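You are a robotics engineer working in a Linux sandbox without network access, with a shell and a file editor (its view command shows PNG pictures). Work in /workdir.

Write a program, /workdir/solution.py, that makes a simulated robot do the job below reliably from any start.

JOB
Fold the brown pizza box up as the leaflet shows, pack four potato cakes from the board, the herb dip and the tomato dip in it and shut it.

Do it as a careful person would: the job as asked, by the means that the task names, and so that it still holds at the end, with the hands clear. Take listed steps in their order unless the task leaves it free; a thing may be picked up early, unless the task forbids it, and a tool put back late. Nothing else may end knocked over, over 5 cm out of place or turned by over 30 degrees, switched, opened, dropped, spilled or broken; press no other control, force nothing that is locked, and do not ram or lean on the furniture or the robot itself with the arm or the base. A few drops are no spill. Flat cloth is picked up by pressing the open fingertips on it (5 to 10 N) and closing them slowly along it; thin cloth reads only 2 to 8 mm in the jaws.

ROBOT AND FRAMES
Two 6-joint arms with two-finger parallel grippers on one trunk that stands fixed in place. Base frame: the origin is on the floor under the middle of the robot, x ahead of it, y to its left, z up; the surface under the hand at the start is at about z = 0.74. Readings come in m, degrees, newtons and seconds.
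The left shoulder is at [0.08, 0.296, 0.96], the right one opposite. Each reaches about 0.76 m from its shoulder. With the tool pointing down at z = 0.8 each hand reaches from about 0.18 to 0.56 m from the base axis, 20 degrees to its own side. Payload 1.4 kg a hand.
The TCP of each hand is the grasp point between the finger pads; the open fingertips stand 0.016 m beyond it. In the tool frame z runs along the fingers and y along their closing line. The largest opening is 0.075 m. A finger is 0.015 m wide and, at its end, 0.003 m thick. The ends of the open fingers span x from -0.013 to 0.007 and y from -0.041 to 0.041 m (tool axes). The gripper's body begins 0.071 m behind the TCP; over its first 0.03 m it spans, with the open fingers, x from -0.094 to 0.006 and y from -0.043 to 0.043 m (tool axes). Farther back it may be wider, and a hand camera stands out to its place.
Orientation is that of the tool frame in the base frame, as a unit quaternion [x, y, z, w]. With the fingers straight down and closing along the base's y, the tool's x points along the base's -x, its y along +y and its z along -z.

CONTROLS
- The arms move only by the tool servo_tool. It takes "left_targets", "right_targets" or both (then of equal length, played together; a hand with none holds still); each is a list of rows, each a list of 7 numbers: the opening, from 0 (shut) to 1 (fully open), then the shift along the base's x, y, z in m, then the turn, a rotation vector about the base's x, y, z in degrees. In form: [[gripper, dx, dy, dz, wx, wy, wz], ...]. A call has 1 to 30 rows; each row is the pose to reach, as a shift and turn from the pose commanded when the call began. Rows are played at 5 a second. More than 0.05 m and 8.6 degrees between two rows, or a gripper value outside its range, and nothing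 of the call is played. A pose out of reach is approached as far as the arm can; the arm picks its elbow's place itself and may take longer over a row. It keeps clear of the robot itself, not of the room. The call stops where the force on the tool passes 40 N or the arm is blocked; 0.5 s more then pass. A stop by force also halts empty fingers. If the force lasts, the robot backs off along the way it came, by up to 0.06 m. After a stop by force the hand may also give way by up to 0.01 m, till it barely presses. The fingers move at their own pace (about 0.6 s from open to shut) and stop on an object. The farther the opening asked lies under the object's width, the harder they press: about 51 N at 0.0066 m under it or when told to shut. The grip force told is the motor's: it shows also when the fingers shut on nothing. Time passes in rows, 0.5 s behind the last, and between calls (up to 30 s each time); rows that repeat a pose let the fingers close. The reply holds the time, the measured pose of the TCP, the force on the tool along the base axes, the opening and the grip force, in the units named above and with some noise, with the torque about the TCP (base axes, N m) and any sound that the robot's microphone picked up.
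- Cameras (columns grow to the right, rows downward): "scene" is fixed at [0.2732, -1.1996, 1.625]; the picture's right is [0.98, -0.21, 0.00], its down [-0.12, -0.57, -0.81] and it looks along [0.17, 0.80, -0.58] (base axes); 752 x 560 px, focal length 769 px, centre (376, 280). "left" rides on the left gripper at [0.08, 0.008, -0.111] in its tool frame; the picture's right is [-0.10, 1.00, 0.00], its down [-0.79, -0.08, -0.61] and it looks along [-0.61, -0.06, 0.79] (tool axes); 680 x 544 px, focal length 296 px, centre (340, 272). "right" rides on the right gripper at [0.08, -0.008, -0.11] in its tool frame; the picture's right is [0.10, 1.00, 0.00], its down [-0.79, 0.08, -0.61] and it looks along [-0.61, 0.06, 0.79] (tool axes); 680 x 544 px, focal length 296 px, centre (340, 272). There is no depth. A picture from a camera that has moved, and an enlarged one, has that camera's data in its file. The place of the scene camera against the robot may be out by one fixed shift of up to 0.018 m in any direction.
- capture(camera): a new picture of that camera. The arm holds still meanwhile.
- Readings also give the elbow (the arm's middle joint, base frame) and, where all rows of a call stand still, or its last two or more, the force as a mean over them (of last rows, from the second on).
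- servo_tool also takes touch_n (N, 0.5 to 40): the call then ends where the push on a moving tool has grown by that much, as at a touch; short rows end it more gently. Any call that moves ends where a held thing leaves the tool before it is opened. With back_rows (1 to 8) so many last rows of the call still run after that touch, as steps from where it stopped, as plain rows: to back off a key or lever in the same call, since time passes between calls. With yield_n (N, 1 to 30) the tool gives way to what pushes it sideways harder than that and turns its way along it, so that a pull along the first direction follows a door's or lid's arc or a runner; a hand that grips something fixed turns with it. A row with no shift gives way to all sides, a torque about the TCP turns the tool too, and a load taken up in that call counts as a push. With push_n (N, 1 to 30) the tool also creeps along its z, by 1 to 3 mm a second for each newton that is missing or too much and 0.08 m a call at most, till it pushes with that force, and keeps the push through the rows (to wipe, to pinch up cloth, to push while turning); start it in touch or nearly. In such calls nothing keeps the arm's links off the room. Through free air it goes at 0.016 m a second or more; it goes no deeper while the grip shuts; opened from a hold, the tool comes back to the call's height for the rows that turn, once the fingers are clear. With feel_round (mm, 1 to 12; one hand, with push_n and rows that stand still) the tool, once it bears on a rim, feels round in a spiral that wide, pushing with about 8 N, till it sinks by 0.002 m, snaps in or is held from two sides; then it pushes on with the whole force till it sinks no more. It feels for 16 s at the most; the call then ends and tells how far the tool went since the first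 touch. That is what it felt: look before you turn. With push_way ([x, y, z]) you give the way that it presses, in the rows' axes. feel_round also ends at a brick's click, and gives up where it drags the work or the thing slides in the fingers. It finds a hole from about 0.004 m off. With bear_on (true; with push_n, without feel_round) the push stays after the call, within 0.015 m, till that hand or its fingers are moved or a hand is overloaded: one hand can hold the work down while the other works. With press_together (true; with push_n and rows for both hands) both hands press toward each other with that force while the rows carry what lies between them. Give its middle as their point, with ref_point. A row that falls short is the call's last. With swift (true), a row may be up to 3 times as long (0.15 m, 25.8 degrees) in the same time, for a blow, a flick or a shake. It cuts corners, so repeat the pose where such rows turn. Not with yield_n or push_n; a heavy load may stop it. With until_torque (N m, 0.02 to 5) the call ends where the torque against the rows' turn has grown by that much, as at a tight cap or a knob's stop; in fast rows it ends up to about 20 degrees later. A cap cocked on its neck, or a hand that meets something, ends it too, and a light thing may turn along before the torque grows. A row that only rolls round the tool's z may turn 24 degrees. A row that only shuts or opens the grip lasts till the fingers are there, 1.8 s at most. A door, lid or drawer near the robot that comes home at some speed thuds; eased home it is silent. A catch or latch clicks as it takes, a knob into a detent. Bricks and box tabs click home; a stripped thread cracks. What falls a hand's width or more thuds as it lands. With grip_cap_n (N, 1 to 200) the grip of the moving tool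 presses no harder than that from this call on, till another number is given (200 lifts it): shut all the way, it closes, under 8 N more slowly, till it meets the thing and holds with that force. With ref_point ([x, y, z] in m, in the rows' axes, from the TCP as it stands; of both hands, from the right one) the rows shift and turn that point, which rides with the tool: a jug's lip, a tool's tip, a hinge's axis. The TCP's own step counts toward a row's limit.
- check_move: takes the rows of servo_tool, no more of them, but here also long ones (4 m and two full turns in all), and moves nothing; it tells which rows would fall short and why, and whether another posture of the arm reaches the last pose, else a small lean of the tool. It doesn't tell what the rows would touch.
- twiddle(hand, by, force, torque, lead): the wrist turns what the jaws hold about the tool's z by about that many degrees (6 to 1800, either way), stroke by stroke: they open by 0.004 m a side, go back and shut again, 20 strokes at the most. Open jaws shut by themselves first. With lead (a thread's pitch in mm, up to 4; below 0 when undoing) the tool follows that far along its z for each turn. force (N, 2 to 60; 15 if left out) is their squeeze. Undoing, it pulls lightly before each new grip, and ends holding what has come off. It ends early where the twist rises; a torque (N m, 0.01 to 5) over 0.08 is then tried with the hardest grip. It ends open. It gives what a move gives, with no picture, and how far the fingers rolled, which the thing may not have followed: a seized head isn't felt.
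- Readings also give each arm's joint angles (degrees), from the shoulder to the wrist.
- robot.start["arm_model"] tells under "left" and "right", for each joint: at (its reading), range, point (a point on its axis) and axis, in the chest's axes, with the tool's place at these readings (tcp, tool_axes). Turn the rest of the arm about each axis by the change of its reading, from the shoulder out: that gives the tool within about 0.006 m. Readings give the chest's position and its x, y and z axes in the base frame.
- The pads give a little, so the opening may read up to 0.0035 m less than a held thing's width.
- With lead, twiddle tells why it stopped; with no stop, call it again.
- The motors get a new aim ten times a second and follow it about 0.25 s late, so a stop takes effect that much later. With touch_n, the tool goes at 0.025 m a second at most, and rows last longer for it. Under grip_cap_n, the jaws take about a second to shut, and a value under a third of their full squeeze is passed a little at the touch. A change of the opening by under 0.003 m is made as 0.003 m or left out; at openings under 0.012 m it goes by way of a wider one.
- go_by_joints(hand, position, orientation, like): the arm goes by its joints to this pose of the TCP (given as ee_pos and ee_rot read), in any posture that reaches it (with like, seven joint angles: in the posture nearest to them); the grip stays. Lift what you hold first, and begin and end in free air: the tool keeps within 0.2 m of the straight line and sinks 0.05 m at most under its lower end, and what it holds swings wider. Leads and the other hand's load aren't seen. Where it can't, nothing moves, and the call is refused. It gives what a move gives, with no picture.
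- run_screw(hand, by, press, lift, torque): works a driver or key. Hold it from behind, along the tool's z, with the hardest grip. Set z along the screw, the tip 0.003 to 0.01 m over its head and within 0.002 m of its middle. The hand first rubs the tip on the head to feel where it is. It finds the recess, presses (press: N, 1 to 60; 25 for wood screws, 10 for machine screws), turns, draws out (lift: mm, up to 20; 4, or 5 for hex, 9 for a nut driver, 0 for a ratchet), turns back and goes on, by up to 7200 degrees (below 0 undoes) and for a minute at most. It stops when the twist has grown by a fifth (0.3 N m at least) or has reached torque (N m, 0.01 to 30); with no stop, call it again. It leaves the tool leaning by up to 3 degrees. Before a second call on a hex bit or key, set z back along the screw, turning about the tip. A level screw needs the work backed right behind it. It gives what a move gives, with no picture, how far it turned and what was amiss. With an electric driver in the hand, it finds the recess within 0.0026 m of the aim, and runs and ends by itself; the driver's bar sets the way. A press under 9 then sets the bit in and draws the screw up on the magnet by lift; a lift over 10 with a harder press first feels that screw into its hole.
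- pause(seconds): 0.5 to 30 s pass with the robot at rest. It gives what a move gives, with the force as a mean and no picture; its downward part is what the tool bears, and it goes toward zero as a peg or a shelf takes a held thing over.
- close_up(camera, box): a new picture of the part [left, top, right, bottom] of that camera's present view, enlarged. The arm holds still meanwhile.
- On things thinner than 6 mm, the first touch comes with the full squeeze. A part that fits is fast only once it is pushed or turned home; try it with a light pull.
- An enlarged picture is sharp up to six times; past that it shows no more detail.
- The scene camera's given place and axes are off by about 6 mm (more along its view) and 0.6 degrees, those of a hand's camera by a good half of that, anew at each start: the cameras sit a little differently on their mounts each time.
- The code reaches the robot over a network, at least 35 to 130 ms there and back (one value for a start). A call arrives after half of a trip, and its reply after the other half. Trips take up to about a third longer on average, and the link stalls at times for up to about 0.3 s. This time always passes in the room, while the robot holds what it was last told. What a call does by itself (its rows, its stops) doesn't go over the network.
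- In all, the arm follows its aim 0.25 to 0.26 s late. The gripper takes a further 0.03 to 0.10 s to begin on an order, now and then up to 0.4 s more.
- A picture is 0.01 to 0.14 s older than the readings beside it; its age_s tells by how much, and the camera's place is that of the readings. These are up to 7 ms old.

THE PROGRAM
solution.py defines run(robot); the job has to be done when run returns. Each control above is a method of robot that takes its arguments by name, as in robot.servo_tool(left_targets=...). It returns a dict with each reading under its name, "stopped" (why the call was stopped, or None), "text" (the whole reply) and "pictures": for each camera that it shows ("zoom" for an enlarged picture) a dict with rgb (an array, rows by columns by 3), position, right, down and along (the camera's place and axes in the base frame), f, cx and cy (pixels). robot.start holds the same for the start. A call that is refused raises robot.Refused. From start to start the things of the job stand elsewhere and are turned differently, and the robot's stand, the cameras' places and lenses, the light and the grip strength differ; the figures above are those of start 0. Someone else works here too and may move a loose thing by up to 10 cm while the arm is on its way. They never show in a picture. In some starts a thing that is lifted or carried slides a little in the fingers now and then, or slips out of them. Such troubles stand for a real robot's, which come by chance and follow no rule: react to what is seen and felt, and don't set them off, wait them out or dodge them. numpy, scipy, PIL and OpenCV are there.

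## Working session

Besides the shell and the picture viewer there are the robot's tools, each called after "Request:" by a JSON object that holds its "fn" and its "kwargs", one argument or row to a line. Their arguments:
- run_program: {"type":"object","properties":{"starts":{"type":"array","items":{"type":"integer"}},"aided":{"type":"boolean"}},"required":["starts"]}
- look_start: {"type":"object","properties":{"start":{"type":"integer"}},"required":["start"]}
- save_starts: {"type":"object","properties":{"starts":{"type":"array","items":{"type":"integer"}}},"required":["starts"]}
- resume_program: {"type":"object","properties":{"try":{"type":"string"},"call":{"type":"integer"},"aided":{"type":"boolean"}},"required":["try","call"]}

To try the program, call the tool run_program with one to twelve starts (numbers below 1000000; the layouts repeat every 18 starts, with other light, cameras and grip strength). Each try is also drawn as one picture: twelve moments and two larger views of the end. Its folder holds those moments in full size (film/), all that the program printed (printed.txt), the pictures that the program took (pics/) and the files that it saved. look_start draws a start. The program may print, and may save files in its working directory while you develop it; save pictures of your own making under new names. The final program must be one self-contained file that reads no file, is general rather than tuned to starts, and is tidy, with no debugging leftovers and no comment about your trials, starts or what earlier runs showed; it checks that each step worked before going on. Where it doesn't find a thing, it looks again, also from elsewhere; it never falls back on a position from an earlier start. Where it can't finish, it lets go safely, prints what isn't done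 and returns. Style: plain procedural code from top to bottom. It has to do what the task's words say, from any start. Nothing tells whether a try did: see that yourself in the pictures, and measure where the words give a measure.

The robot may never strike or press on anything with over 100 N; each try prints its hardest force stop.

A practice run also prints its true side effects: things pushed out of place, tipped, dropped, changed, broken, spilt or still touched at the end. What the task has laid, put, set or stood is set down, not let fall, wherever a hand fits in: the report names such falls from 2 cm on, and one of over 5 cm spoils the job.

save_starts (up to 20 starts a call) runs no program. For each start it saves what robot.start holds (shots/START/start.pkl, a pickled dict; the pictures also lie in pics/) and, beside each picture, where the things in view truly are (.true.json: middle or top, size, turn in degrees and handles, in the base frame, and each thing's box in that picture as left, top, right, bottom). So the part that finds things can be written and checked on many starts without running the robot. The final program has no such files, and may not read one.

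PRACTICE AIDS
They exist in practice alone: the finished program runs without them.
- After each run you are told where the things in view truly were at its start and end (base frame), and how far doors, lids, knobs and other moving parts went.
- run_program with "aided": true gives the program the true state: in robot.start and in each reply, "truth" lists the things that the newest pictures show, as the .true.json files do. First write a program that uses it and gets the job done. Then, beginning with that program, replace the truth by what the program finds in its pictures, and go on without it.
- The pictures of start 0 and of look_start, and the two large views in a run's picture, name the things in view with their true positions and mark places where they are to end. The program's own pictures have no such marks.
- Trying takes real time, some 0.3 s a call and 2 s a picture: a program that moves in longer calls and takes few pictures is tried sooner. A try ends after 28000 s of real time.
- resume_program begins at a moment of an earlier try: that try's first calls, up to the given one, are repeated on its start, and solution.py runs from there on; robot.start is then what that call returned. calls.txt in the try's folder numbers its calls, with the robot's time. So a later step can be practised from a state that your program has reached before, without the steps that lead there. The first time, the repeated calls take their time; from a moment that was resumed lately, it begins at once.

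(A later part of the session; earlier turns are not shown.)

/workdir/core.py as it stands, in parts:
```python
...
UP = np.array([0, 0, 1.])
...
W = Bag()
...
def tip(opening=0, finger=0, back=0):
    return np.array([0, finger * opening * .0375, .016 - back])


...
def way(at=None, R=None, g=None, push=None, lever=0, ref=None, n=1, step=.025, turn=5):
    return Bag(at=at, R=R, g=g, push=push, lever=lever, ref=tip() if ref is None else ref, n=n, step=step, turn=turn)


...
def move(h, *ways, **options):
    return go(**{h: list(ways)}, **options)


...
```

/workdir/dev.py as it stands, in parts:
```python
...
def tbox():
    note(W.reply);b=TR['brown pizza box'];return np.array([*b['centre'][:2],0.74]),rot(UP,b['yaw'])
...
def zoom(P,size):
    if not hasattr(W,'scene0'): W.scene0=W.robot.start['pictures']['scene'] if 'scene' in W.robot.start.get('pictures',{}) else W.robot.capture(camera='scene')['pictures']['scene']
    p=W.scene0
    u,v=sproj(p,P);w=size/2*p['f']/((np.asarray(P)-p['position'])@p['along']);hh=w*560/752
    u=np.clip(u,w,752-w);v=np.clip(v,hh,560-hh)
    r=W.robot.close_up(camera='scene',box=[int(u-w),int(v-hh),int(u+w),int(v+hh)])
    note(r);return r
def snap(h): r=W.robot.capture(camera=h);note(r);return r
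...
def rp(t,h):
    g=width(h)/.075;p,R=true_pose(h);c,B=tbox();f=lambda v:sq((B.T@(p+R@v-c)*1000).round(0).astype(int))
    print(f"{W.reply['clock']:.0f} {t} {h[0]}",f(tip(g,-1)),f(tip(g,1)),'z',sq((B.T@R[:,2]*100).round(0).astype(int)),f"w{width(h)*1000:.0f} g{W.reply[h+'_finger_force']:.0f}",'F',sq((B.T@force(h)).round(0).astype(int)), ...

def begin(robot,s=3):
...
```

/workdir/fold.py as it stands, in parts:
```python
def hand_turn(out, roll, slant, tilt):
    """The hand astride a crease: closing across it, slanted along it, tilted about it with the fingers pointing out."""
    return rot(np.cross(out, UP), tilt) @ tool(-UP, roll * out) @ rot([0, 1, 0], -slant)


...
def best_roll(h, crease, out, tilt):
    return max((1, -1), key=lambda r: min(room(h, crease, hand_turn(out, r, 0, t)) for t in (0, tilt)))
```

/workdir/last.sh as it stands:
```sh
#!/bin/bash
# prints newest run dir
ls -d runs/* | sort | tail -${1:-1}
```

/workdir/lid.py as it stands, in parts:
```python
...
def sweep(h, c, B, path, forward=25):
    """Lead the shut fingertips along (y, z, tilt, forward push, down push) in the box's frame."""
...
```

```bash
cd /workdir && ls && cat core.py && cat dev.py && cat mk.sh pr.sh
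```

```text
cal0.pkl
cal3.pkl
core.py
dev.py
e1.py
e10.py
e11.py
e12.py
e13.py
e14.py
e15.py
e16.py
e17.py
e18.py
e19.py
e2.py
e3.py
e4.py
e5.py
e6.py
e7.py
e8.py
e9.py
fold.py
front.py
last.sh
lib.py
lid.py
mk.sh
off.py
offc.py
old
pics
pr.sh
runs
sheet.py
shots
solution.py
start0
t1.py
tools.py
v
vis.py
import re
import numpy as np
import cv2
from types import SimpleNamespace as Bag
from scipy.spatial.transform import Rotation as Rot

HANDS = ('left', 'right')
UP = np.array([0, 0, 1.])
USED = [0, 1, 3, 4, 5, 6]
FRICTION = np.array([.35, 1.2, .9, .75, .75, .75])
STIFFNESS = np.radians([80, 80, 80, 10, 10, 10])
W = Bag()


class Failed(Exception):
    pass


def unit(v):
    v = np.asarray(v, float)
    return v / np.linalg.norm(v)


def rot(axis, deg):
    x, y, z = unit(axis)
    K = np.array([[0, -z, y], [z, 0, -x], [-y, x, 0]])
    return np.eye(3) + np.sin(np.radians(deg)) * K + (1 - np.cos(np.radians(deg))) * K @ K


def rotvec(R):
    return Rot.from_matrix(R).as_rotvec()


def lean(towards, deg):
    return unit(towards) * np.sin(np.radians(deg)) - UP * np.cos(np.radians(deg))


def tool(z, y):
    z = unit(z)
    y = unit(y - z * (y @ z))
    return np.column_stack([np.cross(y, z), y, z])


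def tip(opening=0, finger=0, back=0):
    return np.array([0, finger * opening * .0375, .016 - back])


def forward(h, q):
    a = W.arm[h]
    R, t, axes, points = np.eye(3), np.zeros(3), [], []
    for axis, point, angle in zip(a.axes, a.points, q - a.zero):
        axes.append(R @ axis)
        points.append(R @ point + t)
        Q = rot(axis, angle)
        t, R = t + R @ (point - Q @ point), R @ Q
    return R @ a.tcp + t, R @ a.tool, np.array(axes), np.array(points)


def inverse(h, p, R, q, steps=40, slack=0):
    limits = W.arm[h].limits + [-slack, slack]
    for _ in range(steps):
        p0, R0, axes, points = forward(h, q)
        e = np.r_[p - p0, .2 * rotvec(R @ R0.T)]
        if np.abs(e).max() < 2e-5:
            break
        J = np.vstack([np.cross(axes, p0 - points).T, .2 * axes.T])
        dq = np.degrees(np.linalg.solve(J.T @ J + 1e-5 * np.eye(6), J.T @ e))
        q = np.clip(q + dq * min(1, 25 / np.abs(dq).max()), limits[:, 0], limits[:, 1])
    return q, np.linalg.norm(e)


def read_pose(h):
    return np.array(W.reply[h + '_ee_pos']), Rot.from_quat(W.reply[h + '_ee_rot']).as_matrix()


def read_joints(h):
    return inverse(h, *read_pose(h), np.array(W.reply[h + '_joint angles'])[USED], slack=10)[0]


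def true_pose(h):
    return forward(h, read_joints(h) + W.arm[h].offset)[:2]


def width(h):
    return W.reply[h + '_gripper_width']


def force(h):
    return np.array(W.reply[h + '_wrist_force'])


def adopt(h, sent=None):
    a = W.arm[h]
    a.q, a.slip, a.trim, a.push = read_joints(h), np.zeros(6), np.zeros(6), np.zeros(3)
    a.sent = sent or read_pose(h)
    a.p, a.R = true_pose(h)


def set_up(robot):
    W.robot, W.reply, W.arm = robot, robot.start, {}
    for h in HANDS:
        m = robot.start['arm_model'][h]
        chest = np.array([0, 0, .96])
        W.arm[h] = Bag(zero=np.array(m['at'])[USED], points=np.array(m['point'])[USED] + chest,
                       axes=np.array([unit(m['axis'][j]) for j in USED]), limits=np.array(m['range'])[USED],
                       tcp=np.array(m['tcp']) + chest, tool=Rot.from_matrix(np.array(m['tool_axes']).T).as_matrix(),
                       offset=np.zeros(6), g=min(1, width(h) / .075))
        adopt(h)


def way(at=None, R=None, g=None, push=None, lever=0, ref=None, n=1, step=.025, turn=5):
    return Bag(at=at, R=R, g=g, push=push, lever=lever, ref=tip() if ref is None else ref, n=n, step=step, turn=turn)


def between(p0, R0, p1, R1, n):
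    w = rotvec(R1 @ R0.T)
    return [(p0 + (p1 - p0) * k / n, Rot.from_rotvec(w * k / n).as_matrix() @ R0) for k in range(1, n + 1)]


def row_count(p0, R0, p1, R1, step, turn):
    return int(np.ceil(max(np.linalg.norm(p1 - p0) / step, np.degrees(np.linalg.norm(rotvec(R1 @ R0.T))) / turn, 1e-9)))


def plan(h, ways):
    a = W.arm[h]
    p, R, g, push, q, rows = a.p, a.R, a.g, a.push, a.q + a.offset, []
    for w in ways:
        start = p + R @ w.ref
        goal, R1 = start if w.at is None else np.asarray(w.at, float), R if w.R is None else w.R
        push1 = push if w.push is None else np.asarray(w.push, float)
        g = g if w.g is None else w.g
        n = max(w.n, row_count(start, R, goal, R1, w.step, w.turn))
        for k, (point, Rk) in enumerate(between(start, R, goal, R1, n), 1):
            p = point - Rk @ w.ref
            q, miss = inverse(h, p, Rk, q)
            rows.append(Bag(p=p, R=Rk, q=q - a.offset, g=g, push=push + (push1 - push) * k / n, point=point + w.lever, miss=miss))
        R, push = R1, push1
    return rows


def command(h, row):
    a = W.arm[h]
    a.slip = np.clip(a.slip + (row.q - a.q) / (.08 + .08 * np.linalg.norm(row.push)), -1, 1)
    a.q, a.p, a.R, a.g, a.push = row.q, row.p, row.R, row.g, row.push
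    p, R, axes, points = forward(h, row.q)
    load = np.cross(row.point - points, row.push)
    weight = np.cross(p + R @ [-.04, 0, -.09] - points, -UP)
    sag = np.array([0, 0, 0, -5.7, -6.9, 0]) * (axes * weight).sum(1) - [0, .1, .1, 0, 0, 0]
    a.cmd = np.clip(row.q + a.trim + a.slip * FRICTION + sag + (axes * load).sum(1) / STIFFNESS, a.limits[:, 0] + .2, a.limits[:, 1] - .2)
    return forward(h, a.cmd)[:2]


def play(plans, holding=False, **options):
    """Send the planned rows; False where the robot stopped early."""
    last, rows, origin = {h: W.arm[h].sent for h in plans}, {h: [] for h in plans}, []
    for k in range(max(map(len, plans.values()))):
        goals = {h: command(h, v[min(k, len(v) - 1)]) for h, v in plans.items()}
        parts = max(row_count(*last[h], *goals[h], .048, 8.3) for h in plans)
        for h in plans:
            rows[h] += [(*pose, W.arm[h].g) for pose in between(*last[h], *goals[h], parts)]
        origin += [k] * parts
        last = goals
    done = 0
    while done < len(origin):
        targets = {h: np.array([[g, *(p - W.arm[h].sent[0]), *np.degrees(rotvec(R @ W.arm[h].sent[1].T))] for p, R, g in v[done:done + 30]])
                   for h, v in rows.items()}
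        count = min(np.argmax(np.r_[np.linalg.norm(t[:, 4:], axis=1), 180] > 150) for t in targets.values())
        targets = {h + '_targets': t[:count].tolist() for h, t in targets.items()}
        verdict = W.robot.check_move(**targets)['text']
        if 'short' in verdict:
            for h in plans:
                adopt(h, W.arm[h].sent)
            raise Failed('a move is out of reach: ' + verdict)
        W.reply = W.robot.servo_tool(**targets, **options)
        for h, v in rows.items():
            W.arm[h].sent = v[done + count - 1][:2]
        trace()
        if W.reply['stopped'] or 'out of reach' in W.reply['text']:
            for h in HANDS:
                adopt(h)
            row = re.search(r'stopped in row (\d+).*left the tool', W.reply['text'])
            if row and not holding:
                k = origin[min(done + int(row[1]), len(origin) - 1)]
                return play({h: v[min(k, len(v) - 1):] for h, v in plans.items()}, **options)
            return False
        done += count
    return True


def go(left=None, right=None, **options):
    plans = {h: plan(h, w if isinstance(w, list) else [w]) for h, w in zip(HANDS, (left, right)) if w is not None}
    for h, v in plans.items():
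        if max(r.miss for r in v) > .004:
            raise Failed(f'a move is out of the {h} hand\'s reach')
    return play(plans, **options)


def move(h, *ways, **options):
    return go(**{h: list(ways)}, **options)


def trim(h, gain=1):
    """Lean the command against whatever keeps the arm off its planned pose; a gain of 0 takes that back."""
    a = W.arm[h]
    a.trim = a.trim + gain * (a.q - read_joints(h)) if gain else np.zeros(6)


def solve(h, point, R, ref=None):
    """Joint angles that put the tool's point ref at point, and how far they miss."""
    p = point - R @ (tip() if ref is None else ref)
    a = W.arm[h]
    bearing = np.degrees(np.arctan2(p[1] - a.points[0, 1], p[0] - a.points[0, 0]))
    seed = np.array([bearing, 50, 70, 40, 90, 0.])
    R0 = forward(h, seed)[1]
    x = R0.T @ R[:, 0]
    seed[5] = np.clip(np.degrees(np.arctan2(x[1], x[0])), -110, 110)
    return inverse(h, p, R, seed, 80)


def easier(h, point, R):
    """R or R rolled by half a turn, whichever leaves the wrist more room."""
    options = [R, R @ np.diag([-1., -1, 1])]
    cost = [miss * 1e4 + abs(q[5]) for q, miss in (solve(h, point, o) for o in options)]
    return options[int(np.argmin(cost))]


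def room(h, point, R, ref=None):
    """Degrees left to the nearest joint limit at this pose; negative where it is out of reach."""
    q, miss = solve(h, point, R, ref)
    limits = W.arm[h].limits
    return -miss * 500 if miss > .0005 else min((q - limits[:, 0]).min(), (limits[:, 1] - q).min())


def travel_rows(h, point, R, g=None, ref=None):
    a = W.arm[h]
    goal, miss = solve(h, point, R, ref)
    if miss > .002:
        raise Failed(f'the {h} hand cannot reach {np.round(point, 3)}')
    start = a.q + a.offset
    n = int(np.abs(goal - start).max() / 6) + 1
    rows = []
    for k in range(1, n + 1):
        q = start + (goal - start) * k / n
        p, Rk = forward(h, q)[:2]
        rows.append(Bag(p=p, R=Rk, q=q - a.offset, g=a.g if g is None else g, push=np.zeros(3), point=p, miss=0))
    return rows + rows[-1:]


def travel(h, point, R, g=None, ref=None):
    return play({h: travel_rows(h, point, R, g, ref)})
np.set_printoptions(precision=3,suppress=True,linewidth=200)
TR={};HIDE=[]
def trace():
    r=W.reply;note(r)
    extra=[l for l in r['text'].split('\n') if not any(k in l.split(':')[0] for k in('clock','_ee_','_force','mean force','_torque','_width','_joint angles','_elbow','joints allow','chest','stops so far'))]
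    if extra: print('EXTRA',[e[:220] for e in extra])
def note(r):
    for t in r.get('truth') or []: TR[t['name'].replace('brown pizza box ','')]=t
def angles():
    note(W.reply);b=TR['brown pizza box']
    return f"@{sq(round(x*1000) for x in b['centre'])} {b['yaw']%360:.0f} t{b['tilt']:.0f} "+' '.join(f"{''.join(w[0] for w in t['name'].split()[3:])}={t['now']:.0f}" for t in sorted(W.reply.get('truth',[]),key=lambda t:t['name']) if abs(t.get('now',0))>1.6 and not any(k in t['name'] for k in HIDE))
def tbox():
    note(W.reply);b=TR['brown pizza box'];return np.array([*b['centre'][:2],0.74]),rot(UP,b['yaw'])
def sproj(p,P):
    d=np.asarray(P)-p['position'];z=d@p['along']
    return np.stack([p['cx']+p['f']*(d@p['right'])/z,p['cy']+p['f']*(d@p['down'])/z],-1)
def zoom(P,size):
    if not hasattr(W,'scene0'): W.scene0=W.robot.start['pictures']['scene'] if 'scene' in W.robot.start.get('pictures',{}) else W.robot.capture(camera='scene')['pictures']['scene']
    p=W.scene0
    u,v=sproj(p,P);w=size/2*p['f']/((np.asarray(P)-p['position'])@p['along']);hh=w*560/752
    u=np.clip(u,w,752-w);v=np.clip(v,hh,560-hh)
    r=W.robot.close_up(camera='scene',box=[int(u-w),int(v-hh),int(u+w),int(v+hh)])
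    note(r);return r
def snap(h): r=W.robot.capture(camera=h);note(r);return r
CAL={3:([-.29,-.27,1.12,-1.48,.53,.62],[-.2,.02,.15,-1.31,-.73,-.38]),0:([-.42,.21,.03,1.19,1.13,1.71],[.84,-.31,.59,-1.23,.13,-3.47])}
def usecal(s):
    for h,o in zip(HANDS,CAL[s]): W.arm[h].offset=np.array(o);W.arm[h].p,W.arm[h].R=forward(h,W.arm[h].q+o)[:2]
def sq(a): return ','.join(map(str,a))
def rp(t,h):
    g=width(h)/.075;p,R=true_pose(h);c,B=tbox();f=lambda v:sq((B.T@(p+R@v-c)*1000).round(0).astype(int))
    print(f"{W.reply['clock']:.0f} {t} {h[0]}",f(tip(g,-1)),f(tip(g,1)),'z',sq((B.T@R[:,2]*100).round(0).astype(int)),f"w{width(h)*1000:.0f} g{W.reply[h+'_finger_force']:.0f}",'F',sq((B.T@force(h)).round(0).astype(int)),angles())

def begin(robot,s=3):
    resumed=robot.start['clock']>1
    set_up(robot);usecal(s);note(robot.start)
    if resumed:
        for h in HANDS:
            p,R=W.arm[h].sent;p=p+UP*.025
            W.reply=robot.go_by_joints(hand=h,position=list(map(float,p)),orientation=list(map(float,Rot.from_matrix(R).as_quat())),like=list(robot.start[h+'_joint angles']))
            adopt(h,(p,R));print('sync',h,(read_pose(h)[0]-p)*1000,np.degrees(rotvec(read_pose(h)[1]@R.T)),W.reply['text'][:0])
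        zoom(np.array([.4,-.2,.74]),.5)
def now(n): return TR.get(n,{}).get('now',0)
def see(name,P):
    for size in(.25,.12):
        r=zoom(P,size)
        if any(t['name'].endswith('box '+name) for t in r['truth']): return
    print('not seen',name,[t['name'][10:] for t in r['truth']])
    r=snap('right');print([t['name'][10:] for t in r['truth']])
#!/bin/bash
cat core.py dev.py "$@" > solution.py
cat >> solution.py <<'Z'
_run=run
def run(robot):
    try: _run(robot)
    except Failed as e: print('FAILED',e)
Z
#!/bin/bash
# pr.sh [from] [to]
grep -v '^ *File\|^    [a-z~^]' $(./last.sh)/printed.txt | cut -c1-170 | sed -n "${1:-1},${2:-200}p"
```

```bash
cd /workdir && cat fold.py front.py lid.py
```

```text
def hand_turn(out, roll, slant, tilt):
    """The hand astride a crease: closing across it, slanted along it, tilted about it with the fingers pointing out."""
    return rot(np.cross(out, UP), tilt) @ tool(-UP, roll * out) @ rot([0, 1, 0], -slant)


def reach_over(h, point, R, opening, ref, height=.085):
    a = W.arm[h]
    if np.linalg.norm(a.p - point) > .1 or a.R[:, 1] @ R[:, 1] < .8:
        if a.p[2] < point[2] + height:
            move(h, way(np.r_[a.p[:2], point[2] + height]))
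        travel(h, point + UP * height, R, opening / .075, ref)


def lift_stroke(h, crease, out, L, angle, tilt, roll, inside=.012, cap=12, press=20):
    rise = L * np.sin(np.radians(angle))

    def pose(tilt, w=None, **k):
        b = np.radians(max(tilt, 0))
        t = b + np.arcsin(min(1, (rise + inside * np.sin(b)) / L))
        w = w or inside * np.cos(b) + L * np.cos(t - b)
        return way(crease + out * (shift - inside) + UP * .003, hand_turn(out, roll, 0, tilt), ref=tip(w / .075, -roll), **k)

    shift = .002 * unit((crease - W.arm[h].points[0]) * [1, 1, 0]) @ out
    opening = min(.075, inside + L * np.cos(np.radians(angle)) + .012)
    start = pose(-2.5, opening)
    reach_over(h, start.at, start.R, opening, start.ref)
    move(h, way(start.at + UP * .01, start.R, opening / .075, ref=start.ref), way(n=2), pose(-2.5, opening, n=2), pose(-2.5, opening, push=-press * UP, n=4),
         pose(-2.5, g=0, push=-press * UP - 3 * out, n=2), way(n=4), grip_cap_n=cap);rp('close', h)
    move(h, *[pose(b, push=-np.interp(b, (24, 42), (press, 13)) * UP - np.interp(b, (24, 42), (3, 1)) * out) for b in np.arange(0, tilt + 1, 3)], way(n=1));rp('rot', h)
    p, R = true_pose(h)
    shift = (p + R @ tip(width(h) / .075, -roll) - crease) @ out + inside - .002
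    end = pose(-2.5, opening)
    move(h, pose(tilt, opening, g=opening / .075, push=-4 * UP, n=4), way(end.at + UP * .012, push=0 * UP, ref=end.ref, n=2), way(end.at + UP * .02, end.R, ref=end.ref))


def straddle(L, inside, angle, steepest):
    """Tilt and opening of a hand whose inner fingertip stands inside the crease while its outer finger holds the flap at this angle."""
    t = np.radians(angle)
    if angle < 90 + steepest:
        b = np.radians(np.interp(angle, (55, 80 + steepest), (3, steepest)))
        return np.degrees(b), min(.075, (inside + L * np.cos(t)) * np.cos(b) + (L * np.sin(t) - .003) * np.sin(b) + .0015 * np.sin(t - b))
    b = np.radians(steepest)
    r = np.interp(angle, (90 + steepest, 170), (inside * np.sin(b) + .003 * np.cos(b), min(L - .009, inside - .01)))
    across, up = inside + r * np.cos(t) + .0015 * np.sin(t), r * np.sin(t) - .0015 * np.cos(t) - .003
    return np.degrees(np.arctan2(up, across)), np.hypot(across, up)


def fold_over(h, crease, out, L, angle, inside, goal, roll, steepest, press=15):
    def pose(tilt, w, lift=0, drawn=0, **k):
        point = crease + out * (shift - inside - drawn) + UP * (.003 + .003 * np.sin(np.radians(tilt)) + lift)
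        return way(point, hand_turn(out, roll, 0, tilt), w / .075, ref=tip(w / .075, -roll), **k)

    shift = .005 * unit((crease - W.arm[h].points[0]) * [1, 1, 0]) @ out
    start = pose(3, .075, .06)
    reach_over(h, start.at, start.R, .075, start.ref, .03)
    move(h, start, way(n=4), grip_cap_n=30)
    for attempt in range(3):
        move(h, pose(3, .075, .008), way(n=2), pose(3, .075, n=2), pose(3, .075, push=-press * UP, n=4), way(n=1))
        p, R = true_pose(h)
        landed = (crease - p - R @ tip(1, -roll)) @ out
        if abs(landed - inside) < .003:
            break
        move(h, pose(3, .075, push=0 * UP, n=3), pose(3, .075, .01))
        shift += landed - inside
    angles = np.arange(goal, angle, -5)[::-1]
    drawn = lambda a: np.interp(a, (90, 150), (0, .006))
    move(h, *[pose(*straddle(L, landed, a, steepest), drawn=drawn(a), push=-press * UP - np.interp(a, (angle, 110, 145, 170), (1.5, 4, 4, 2)) * out) for a in angles], way(n=12));rp('over', h)
    move(h, *[pose(*straddle(L, landed, a, steepest), drawn=drawn(goal), push=-np.interp(a, (90, goal), (8, press)) * UP) for a in np.arange(goal - 10, 85, -10)],
         pose(5, .075, drawn=drawn(goal), push=-5 * UP, n=2), pose(3, .075, .005, drawn(goal), push=0 * UP, n=2), pose(3, .075, .07, drawn(goal)));rp('free', h)


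def fold_ear(h, c, B, side, end, wall, goal, press, slant=0):
    hinge = c + B @ [side * .0965, end * .0985, .036]
    leaning = B[:, 0] * side * .043 * np.cos(np.radians(wall))

    def pose(turn, roll, shift=0, **k):
        Q = rot(UP * side * end, turn)
        return way(hinge + Q @ B @ [0, end * .043, 0] + shift, Q @ tool(-UP, roll * B[:, 0]) @ rot([0, 1, 0], -slant), turn=8, **k)

    roll = max((1, -1), key=lambda r: min(room(h, pose(a, r).at, pose(a, r).R) for a in (0, goal / 2, goal)))
    start = pose(0, roll, leaning)
    reach_over(h, start.at, start.R, .035, start.ref, .05)
    move(h, way(start.at + UP * .04, start.R, .45), start, way(n=2), way(g=.1, n=2), pose(0, roll, g=0, n=3), way(n=2), grip_cap_n=35)
    lever = lambda a: c + B @ [side * .0965, 0, 0] - pose(a, roll).at
    move(h, *[pose(a, roll, push=-press * UP, lever=lever(a)) for a in [*np.linspace(0, goal, 23), *[goal] * 6]]);rp('bent', h)
    move(h, *[pose(a, roll, push=0 * UP) for a in np.linspace(goal, 90, 11)[1:]], way(g=.3, n=3), way(pose(90, roll).at + UP * .05));rp('free', h)


def carry(h, c, B, grip, across, c2, B2):
    R = easier(h, c + B @ grip, tool(-UP, B @ across))
    reach_over(h, c + B @ grip, R, .05, tip(), .06)
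    move(h, way(c + B @ grip + UP * .04, R, .6), way(c + B @ grip), way(n=1), way(g=0, n=6), grip_cap_n=35)
    move(h, way(c + B @ grip + UP * .004), way(c2 + B2 @ grip + UP * .004, B2 @ B.T @ R, step=.015, turn=4), way(c2 + B2 @ grip, n=2))
    move(h, way(g=.5, n=3), way(c2 + B2 @ grip + UP * .05));rp('carry', h)


def P(x,y,yaw): return np.array([x,y,.74]),rot(UP,yaw)


def drag(h, spot, shift):
    R = easier(h, spot, tool(-UP, np.cross(UP, unit(shift))))
    travel(h, spot + UP * .08, R, .6)
    move(h, way(spot + UP * .012), way(n=1), way(spot + UP * .003, n=2), way(push=-9 * UP, n=3))
    move(h, way(spot + UP * .003 + shift, push=-9 * UP + 3.5 * unit(shift), step=.012), way(n=2))
    move(h, way(push=0 * UP, n=3), way(spot + shift + UP * .08));rp('drag', h)


def best_roll(h, crease, out, tilt):
    return max((1, -1), key=lambda r: min(room(h, crease, hand_turn(out, r, 0, t)) for t in (0, tilt)))


def hold_down(h, c, B, spot, press):
    R = easier(h, c + B @ spot, hand_turn(B[:, 1] * (1 if h == 'left' else -1), 1, 0, 22))
    reach_over(h, c + B @ spot, R, .002, tip(), .09)
    move(h, way(c + B @ spot + UP * .015, R, 0), way(n=1), way(c + B @ spot + UP * .003, n=2), way(push=-press * UP, n=4))


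def curl(wall, top, along):
    """Point on the inner wall's outer face (outward, up) and that face's normal, for given crease angles."""
    a = np.radians([wall, wall + top, wall + 2 * top])
    normal = np.array([np.sin(a[2]), -np.cos(a[2])])
    return np.array([np.cos(a), np.sin(a)]) @ [.051, .0069, along] + .0015 * normal, normal


def roll_front(h, c, B, x=0, slant=22, along=.035):
    out, hinge = -B[:, 1], c + B @ [x, -.1015, .0015]
    roll = max((1, -1), key=lambda r: hand_turn(out, r, 0, 0)[:, 0] @ B[:, 0])

    def pose(o, z, tilt, w, push=(0, 0), **k):
        return way(hinge + out * o + UP * z, hand_turn(out, roll, slant, -tilt), w / .075, push[0] * out + push[1] * UP, ref=tip(w / .075, -roll), step=.012, **k)

    def stage(wall, top, tilt, spare=None):
        point, normal = curl(wall, top, along)
        t, a = np.radians([tilt, wall])
        point = point + normal * .003 * np.clip(np.sin(np.radians(tilt + 180 - wall - 2 * top) - np.pi / 2), 0, 1)
        w = 0 if spare is None else (.0015 - point @ [np.sin(a), -np.cos(a)]) / np.sin(a + t) + spare
        push = -normal * .006 * (.4 * top + 9.5) / along - np.array([np.interp(top, (36, 60, 90), (0, 4, 3)), 0])
        return pose(*point, tilt, w, push * (top < 85))

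    def seg(name, *ways, gain=.7, **k):
        move(h, *ways, way(n=1), **k);rp(name, h)
        print('   err', (B.T @ (true_pose(h)[0] - W.arm[h].p) * 1000).round(0))
        trim(h, gain)

    start = pose(.125, .006, 50, 0)
    reach_over(h, start.at, start.R, 0, start.ref, .06)
    move(h, start, way(n=1), pose(.09, .006, 50, 0, (-1, 0)), grip_cap_n=40)
    seg('half', stage(12, 8, 50), stage(30, 12, 50), stage(45, 17, 48))
    seg('up', stage(55, 23, 46), stage(62, 31, 45))
    seg('over', stage(62, 32, 45, .018), stage(67, 42, 44, .004))
    seg('flat', stage(72, 54, 36, 0))
    zoom(hinge+UP*.03,.25)
    seg('down', stage(79, 63, 26, 0))
    seg('in', stage(85, 72, 14, 0))
    seg('near', stage(89, 81, 4, 0))
    seg('shut', stage(90, 90, 0, 0), way(g=0, n=12), gain=0, grip_cap_n=14)


def press_rim(h, c, B, x, forces):
    spot = c + B @ [x, -.0945, .058]
    R = tool(lean(-B[:, 1], 15), B[:, 0])
    R = R if R[:, 0] @ B[:, 1] > 0 else R @ np.diag([-1., -1, 1])
    move(h, way(push=0 * UP, n=3), way(W.arm[h].p + UP * .07))
    print('room', room(h, spot, R))
    travel(h, spot + B[:, 1] * .05 + UP * .03, R, 0)
    move(h, way(spot + UP * .015), way(n=2));rp('above', h)
    move(h, way(spot, n=2), way(push=-5 * UP, n=2));rp('on', h)
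    for f in forces:
        move(h, way(push=-f * UP, n=2), way(n=1));rp(f'p{f}', h)
    move(h, way(push=0 * UP, n=3), way(spot + UP * .02), way(spot + B[:, 1] * .05 + UP * .05));rp('off', h)
def chain(wall, lid, along, depth=0):
    """Point (towards the lid, up) of the lid in the box's frame, for given crease angles."""
    a, t = np.radians([wall, wall + lid])
    return np.array([0, .1015 + .0535 * np.cos(a) + along * np.cos(t) - depth * np.sin(t), .0015 + .0535 * np.sin(a) + along * np.sin(t) + depth * np.cos(t)])


def pull_lid(h, c, B, goal):
    def pose(wall, lid, **k):
        R = rot(B[:, 0], (wall + lid) * .65 - 15) @ R0
        return way(c + B @ (chain(wall, lid, .075, .02) + [.092, 0, 0]), R, **k)

    R0 = tool(-UP, B[:, 0])
    start = pose(0, 0)
    reach_over(h, start.at, start.R, .04, tip(), .08)
    move(h, way(start.at + UP * .04, start.R, .5), start, way(n=1), way(g=0, n=6), grip_cap_n=30);rp('pinch', h)
    move(h, *[pose(a, min(a * .5, 8 + a * .22), push=B @ chain(a, 90, 1) * np.interp(a, (0, 17, 60), (0, 2, 3.5))) for a in np.linspace(0, goal, 10)], way(n=3));rp('pulled', h)
    move(h, *[pose(a, a * .2, push=0 * UP) for a in np.linspace(goal, goal / 2, 4)], way(g=.5, n=3), way(pose(goal / 2, 0).at + UP * .09));rp('let', h)


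def sweep(h, c, B, path, forward=25):
    """Lead the shut fingertips along (y, z, tilt, forward push, down push) in the box's frame."""
    def pose(y, z, tilt, ahead=0, down=0):
        R = rot(B[:, 1], forward * side) @ hand_turn(-B[:, 1], roll, 0, tilt)
        return way(c + B @ [0, y, z], R, 0, -ahead * B[:, 1] - down * UP, step=.012)
    side = np.sign((rot(B[:, 1], 10) @ -UP)[0])
    roll = 1 if hand_turn(-B[:, 1], 1, 0, 0)[0, 0] < 0 else -1
    return [pose(*v) for v in path]
```

```bash
cd /workdir && for f in e8.py e11.py e18.py e19.py; do echo "### $f"; cat $f; done
```

```text
### e8.py
def bring(h,x,y):
    c,B=tbox();d=np.array([x,y,.74])-c
    if np.linalg.norm(d)>.012: drag(h,c+B@[0,.06,0],d)
def side(h,sg,name,y,tilt,steep,at):
    def geo():
        c,B=tbox();return c+B@[sg*.0965,y,0],sg*B[:,0],.0511,TR[name]['now']
    zoom(geo()[0],.3);roll=best_roll(h,*geo()[:2],tilt)
    for k in range(7):
        if geo()[3]>=40: break
        lift_stroke(h,*geo(),tilt,roll,0)
    else: raise Failed('lift')
    for k in range(5):
        if geo()[3]>80.5: break
        bring(h,*at)
        d=min(.057,.067-.0511*np.cos(np.radians(geo()[3])))
        fold_over(h,*geo(),d,158 if d>.038 else 135,roll,steep)
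def run(robot):
    set_up(robot);usecal(3);note(robot.start);h='right'
    bring(h,.39,-.21)
    for k in range(3):
        c,B=tbox();zoom(c+B@[0,-.14,.02],.26)
        a=now('inner wall')+now('wall top')
        if a>20: break
        lift_stroke(h,c+B@[0,-.1594,0],-B[:,1],.0502,a,48,best_roll(h,c+B@[0,-.1594,0],-B[:,1],0),0)
    side(h,1,'right side',.04,42,33,(.385,-.21))
    side(h,-1,'left side',.04,55,38,(.395,-.21))
    for sg,name,at in((1,'right side',P(.385,-.2,172)),(-1,'left side',P(.385,-.25,186))):
        zoom(tbox()[0],.35)
        carry(h,*tbox(),np.array([.098,0,.03]),np.array([1,0,0]),*at)
        for end in(-1,1):
            zoom(tbox()[0],.35)
            fold_ear(h,*tbox(),sg,end,TR[name]['now'],166,3.5)
    zoom(tbox()[0],.35)
    carry(h,*tbox(),np.array([.098,0,.03]),np.array([1,0,0]),*P(.39,-.18,180))
    zoom(tbox()[0],.35)
    print('MARK',W.reply['clock'])
    hold_down(h,*tbox(),np.array([0,0,0]),15);rp('hold',h)
    roll_front('left',*tbox())
    zoom(tbox()[0],.4)
### e11.py
def run(robot):
    begin(robot);h='right'
    zoom(tbox()[0],.35)
    hold_down(h,*tbox(),np.array([.035,.025,0]),15);rp('hold',h)
    roll_front('left',*tbox(),x=.05)
    print('MARK',W.reply['clock'])
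    zoom(tbox()[0]+tbox()[1]@[0,-.1,.03],.25)
    press_rim(h,*tbox(),-.065,(10,16,22,28,34))
    zoom(tbox()[0]+tbox()[1]@[0,-.1,.03],.25)
    move('left',way(g=1,push=0*UP,n=6));rp('open','left');move('left',way(W.arm['left'].p+UP*.07));rp('open','left')
### e18.py
def look(h):
    c,B=tbox();move(h,way(W.arm[h].p*[1,1,0]+UP*.86));travel(h,c+B@[0,.2,.11],tool(-UP,np.array([0,1.,0])));zoom(c+B@[0,.2,0],.4)
def shift(h,*to):
    move(h,way(W.arm[h].p*[1,1,0]+UP*.86));travel(h,tbox()[0]+UP*.13,tool(-UP,np.array([0,1.,0])))
    carry(h,*tbox(),np.array([.098,0.04,.03]),np.array([1,0,0]),*P(*to))
def flap(h,name,spot,out,L,tilt,steep,target=90):
    def geo():
        c,B=tbox();roll=best_roll(h,c+B@spot,B@out,tilt)
        return c+B@spot+(hand_turn(B@out,roll,0,0)[:,0]*.04 if 'flap' in name else 0),B@out,L,now(name)
    look(h);roll=best_roll(h,*geo()[:2],tilt)
    for k in range(9):
        a=geo()[3];print(name,round(a))
        if a>target: break
        if a<55: lift_stroke(h,*geo(),15 if a>35 and 'flap' in name else tilt,roll)
        else:
            d=min(L+.012,.065-L*np.cos(np.radians(a)))
            fold_over(h,*geo(),d,168 if d>L-.003 else 140,roll,steep)
def steps(h,c,B,path,tag,n=1,each=True):
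    ws=sweep(h,c,B,path)
    if each:
        for w in ws: move(h,w,way(n=n));rp(tag,h)
    else: move(h,*ws,way(n=n));rp(tag,h)
def run(robot):
    begin(robot);h='right'
    shift(h,.41,-.09,180)
    flap(h,'lid flap',np.array([0,.347,0]),np.array([0,1,0]),.041,48,38,48)
    shift(h,.40,-.085,180);look(h)
    c,B=tbox()
    hold_down('left',c,B,np.array([0,0,0]),10);zoom(c+B@[0,.15,0],.5)
    pull_lid(h,*tbox(),40)
    c,B=tbox()
    w=sweep(h,c,B,[(.42,.16,20),(.42,.05,35),(.38,.02,50),(.32,.025,55)])
    move(h,way(W.arm[h].p*[1,1,0]+UP*.96));travel(h,w[0].at,w[0].R,0);move(h,*w)
    steps(h,c,B,[(.27,.09,55,1),(.17,.09,55,2),(.12,.09,55,3),(.10,.09,55,3),(.2,.1,55,0)],'sw',each=False)
    move('left',way(push=0*UP,n=3),way(W.arm['left'].p+UP*.09))
    zoom(c+B@[0,.1,.05],.5)
HIDE+=['ear','wall top','inner','front wall','side']
### e19.py
def steps(h,c,B,path,tag,n=1,each=True):
    ws=sweep(h,c,B,path,15)
    for w in ws: w.at=w.at+B[:,0]*.03
    if each:
        for w in ws: move(h,w,way(n=n));rp(tag,h)
    else: move(h,*ws,way(n=n));rp(tag,h)
def run(robot):
    begin(robot);h='right'
    c,B=tbox();Rs=lambda t:hand_turn(B[:,1],roll,0,t);roll=best_roll('left',c,B[:,1],30)
    L=lambda y,z,t,f=0,d=0: way(c+B@[-.02,y,z],Rs(t),0,f*B[:,1]-d*UP,step=.012)
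    move('left',L(-.15,.11,40),L(-.12,.04,40),L(-.107,.04,40))
    steps(h,c,B,[(.1,.1,55,2),(.06,.10,50,1,1),(.02,.10,40,1,1),(-.01,.098,30,0,1)],'down',each=False)
    c,B=tbox()
    move('left',L(-.135,.045,35),L(-.135,.062,28),way(n=1));rp('up','left')
    for v in ((-.085,.061,28,3),(-.079,.04,28,2,3)):
        move('left',L(*v),way(n=1));rp('tuck','left')
    snap('left')
    steps(h,c,B,[(-.015,.085,25,0,3),(-.015,.075,25,0,7),(-.015,.07,25,0,11),(-.015,.07,25,0,15)],'on')
    snap('left')
    move('left',L(-.1,.075,28,-2,-3),L(-.15,.11,28));rp('out','left')
    steps(h,c,B,[(-.015,.056,25,0,10),(-.015,.056,25,0,0),(-.015,.08,25),(.05,.14,35)],'off')
    W.reply=robot.pause(seconds=20);rp('rest',h);snap('left')
    zoom(c+B@[0,0,.05],.35)
HIDE+=['ear','wall top','inner','front wall','side','wing']
```

```bash
cd /workdir
cat > e20.py <<'Z'
def steps(h,c,B,path,tag,n=1,each=True):
    ws=sweep(h,c,B,path,25)
    if each:
        for w in ws: move(h,w,way(n=n));rp(tag,h)
    else: move(h,*ws,way(n=n));rp(tag,h)
def run(robot):
    begin(robot);h='right'
    c,B=tbox();roll=best_roll('left',c,B[:,1],30)
    def L(y,z,t,w,f=0,d=0): return way(c+B@[0,y,z],hand_turn(B[:,1],roll,0,t),w/.075,f*B[:,1]-d*UP,ref=tip(w/.075,roll),step=.012)
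    move('left',L(-.075,.12,40,.045),way(n=2),L(-.075,.046,40,.045),L(-.086,.046,40,.022),way(n=2),grip_cap_n=10);rp('fork','left')
    steps(h,c,B,[(.1,.1,55,2),(.06,.125,50,1,1),(0,.14,40,1,1),(-.025,.135,30,0,1)],'down',each=False)
    snap('left')
    steps(h,c,B,[(-.035,.115,30,0,2)],'touch')
    move('left',L(-.0895,.046,25,.022,1),way(n=1));rp('steep','left')
    snap('left')
    steps(h,c,B,[(-.04,.10,30,0,5),(-.04,.085,30,0,8),(-.04,.075,30,0,11)],'on')
    snap('left')
    move('left',L(-.103,.075,25,.03,-1,-2),L(-.14,.11,30,.03));rp('out','left')
    steps(h,c,B,[(-.04,.056,25,0,10),(-.04,.056,25,0,0),(-.04,.08,25),(.05,.14,35)],'off')
    W.reply=robot.pause(seconds=20);rp('rest',h);snap('left')
    zoom(c+B@[0,0,.05],.35)
HIDE+=['ear','wall top','inner','front wall','side','wing']
Z
./mk.sh fold.py front.py lid.py e20.py
```

```text
(no output)
```

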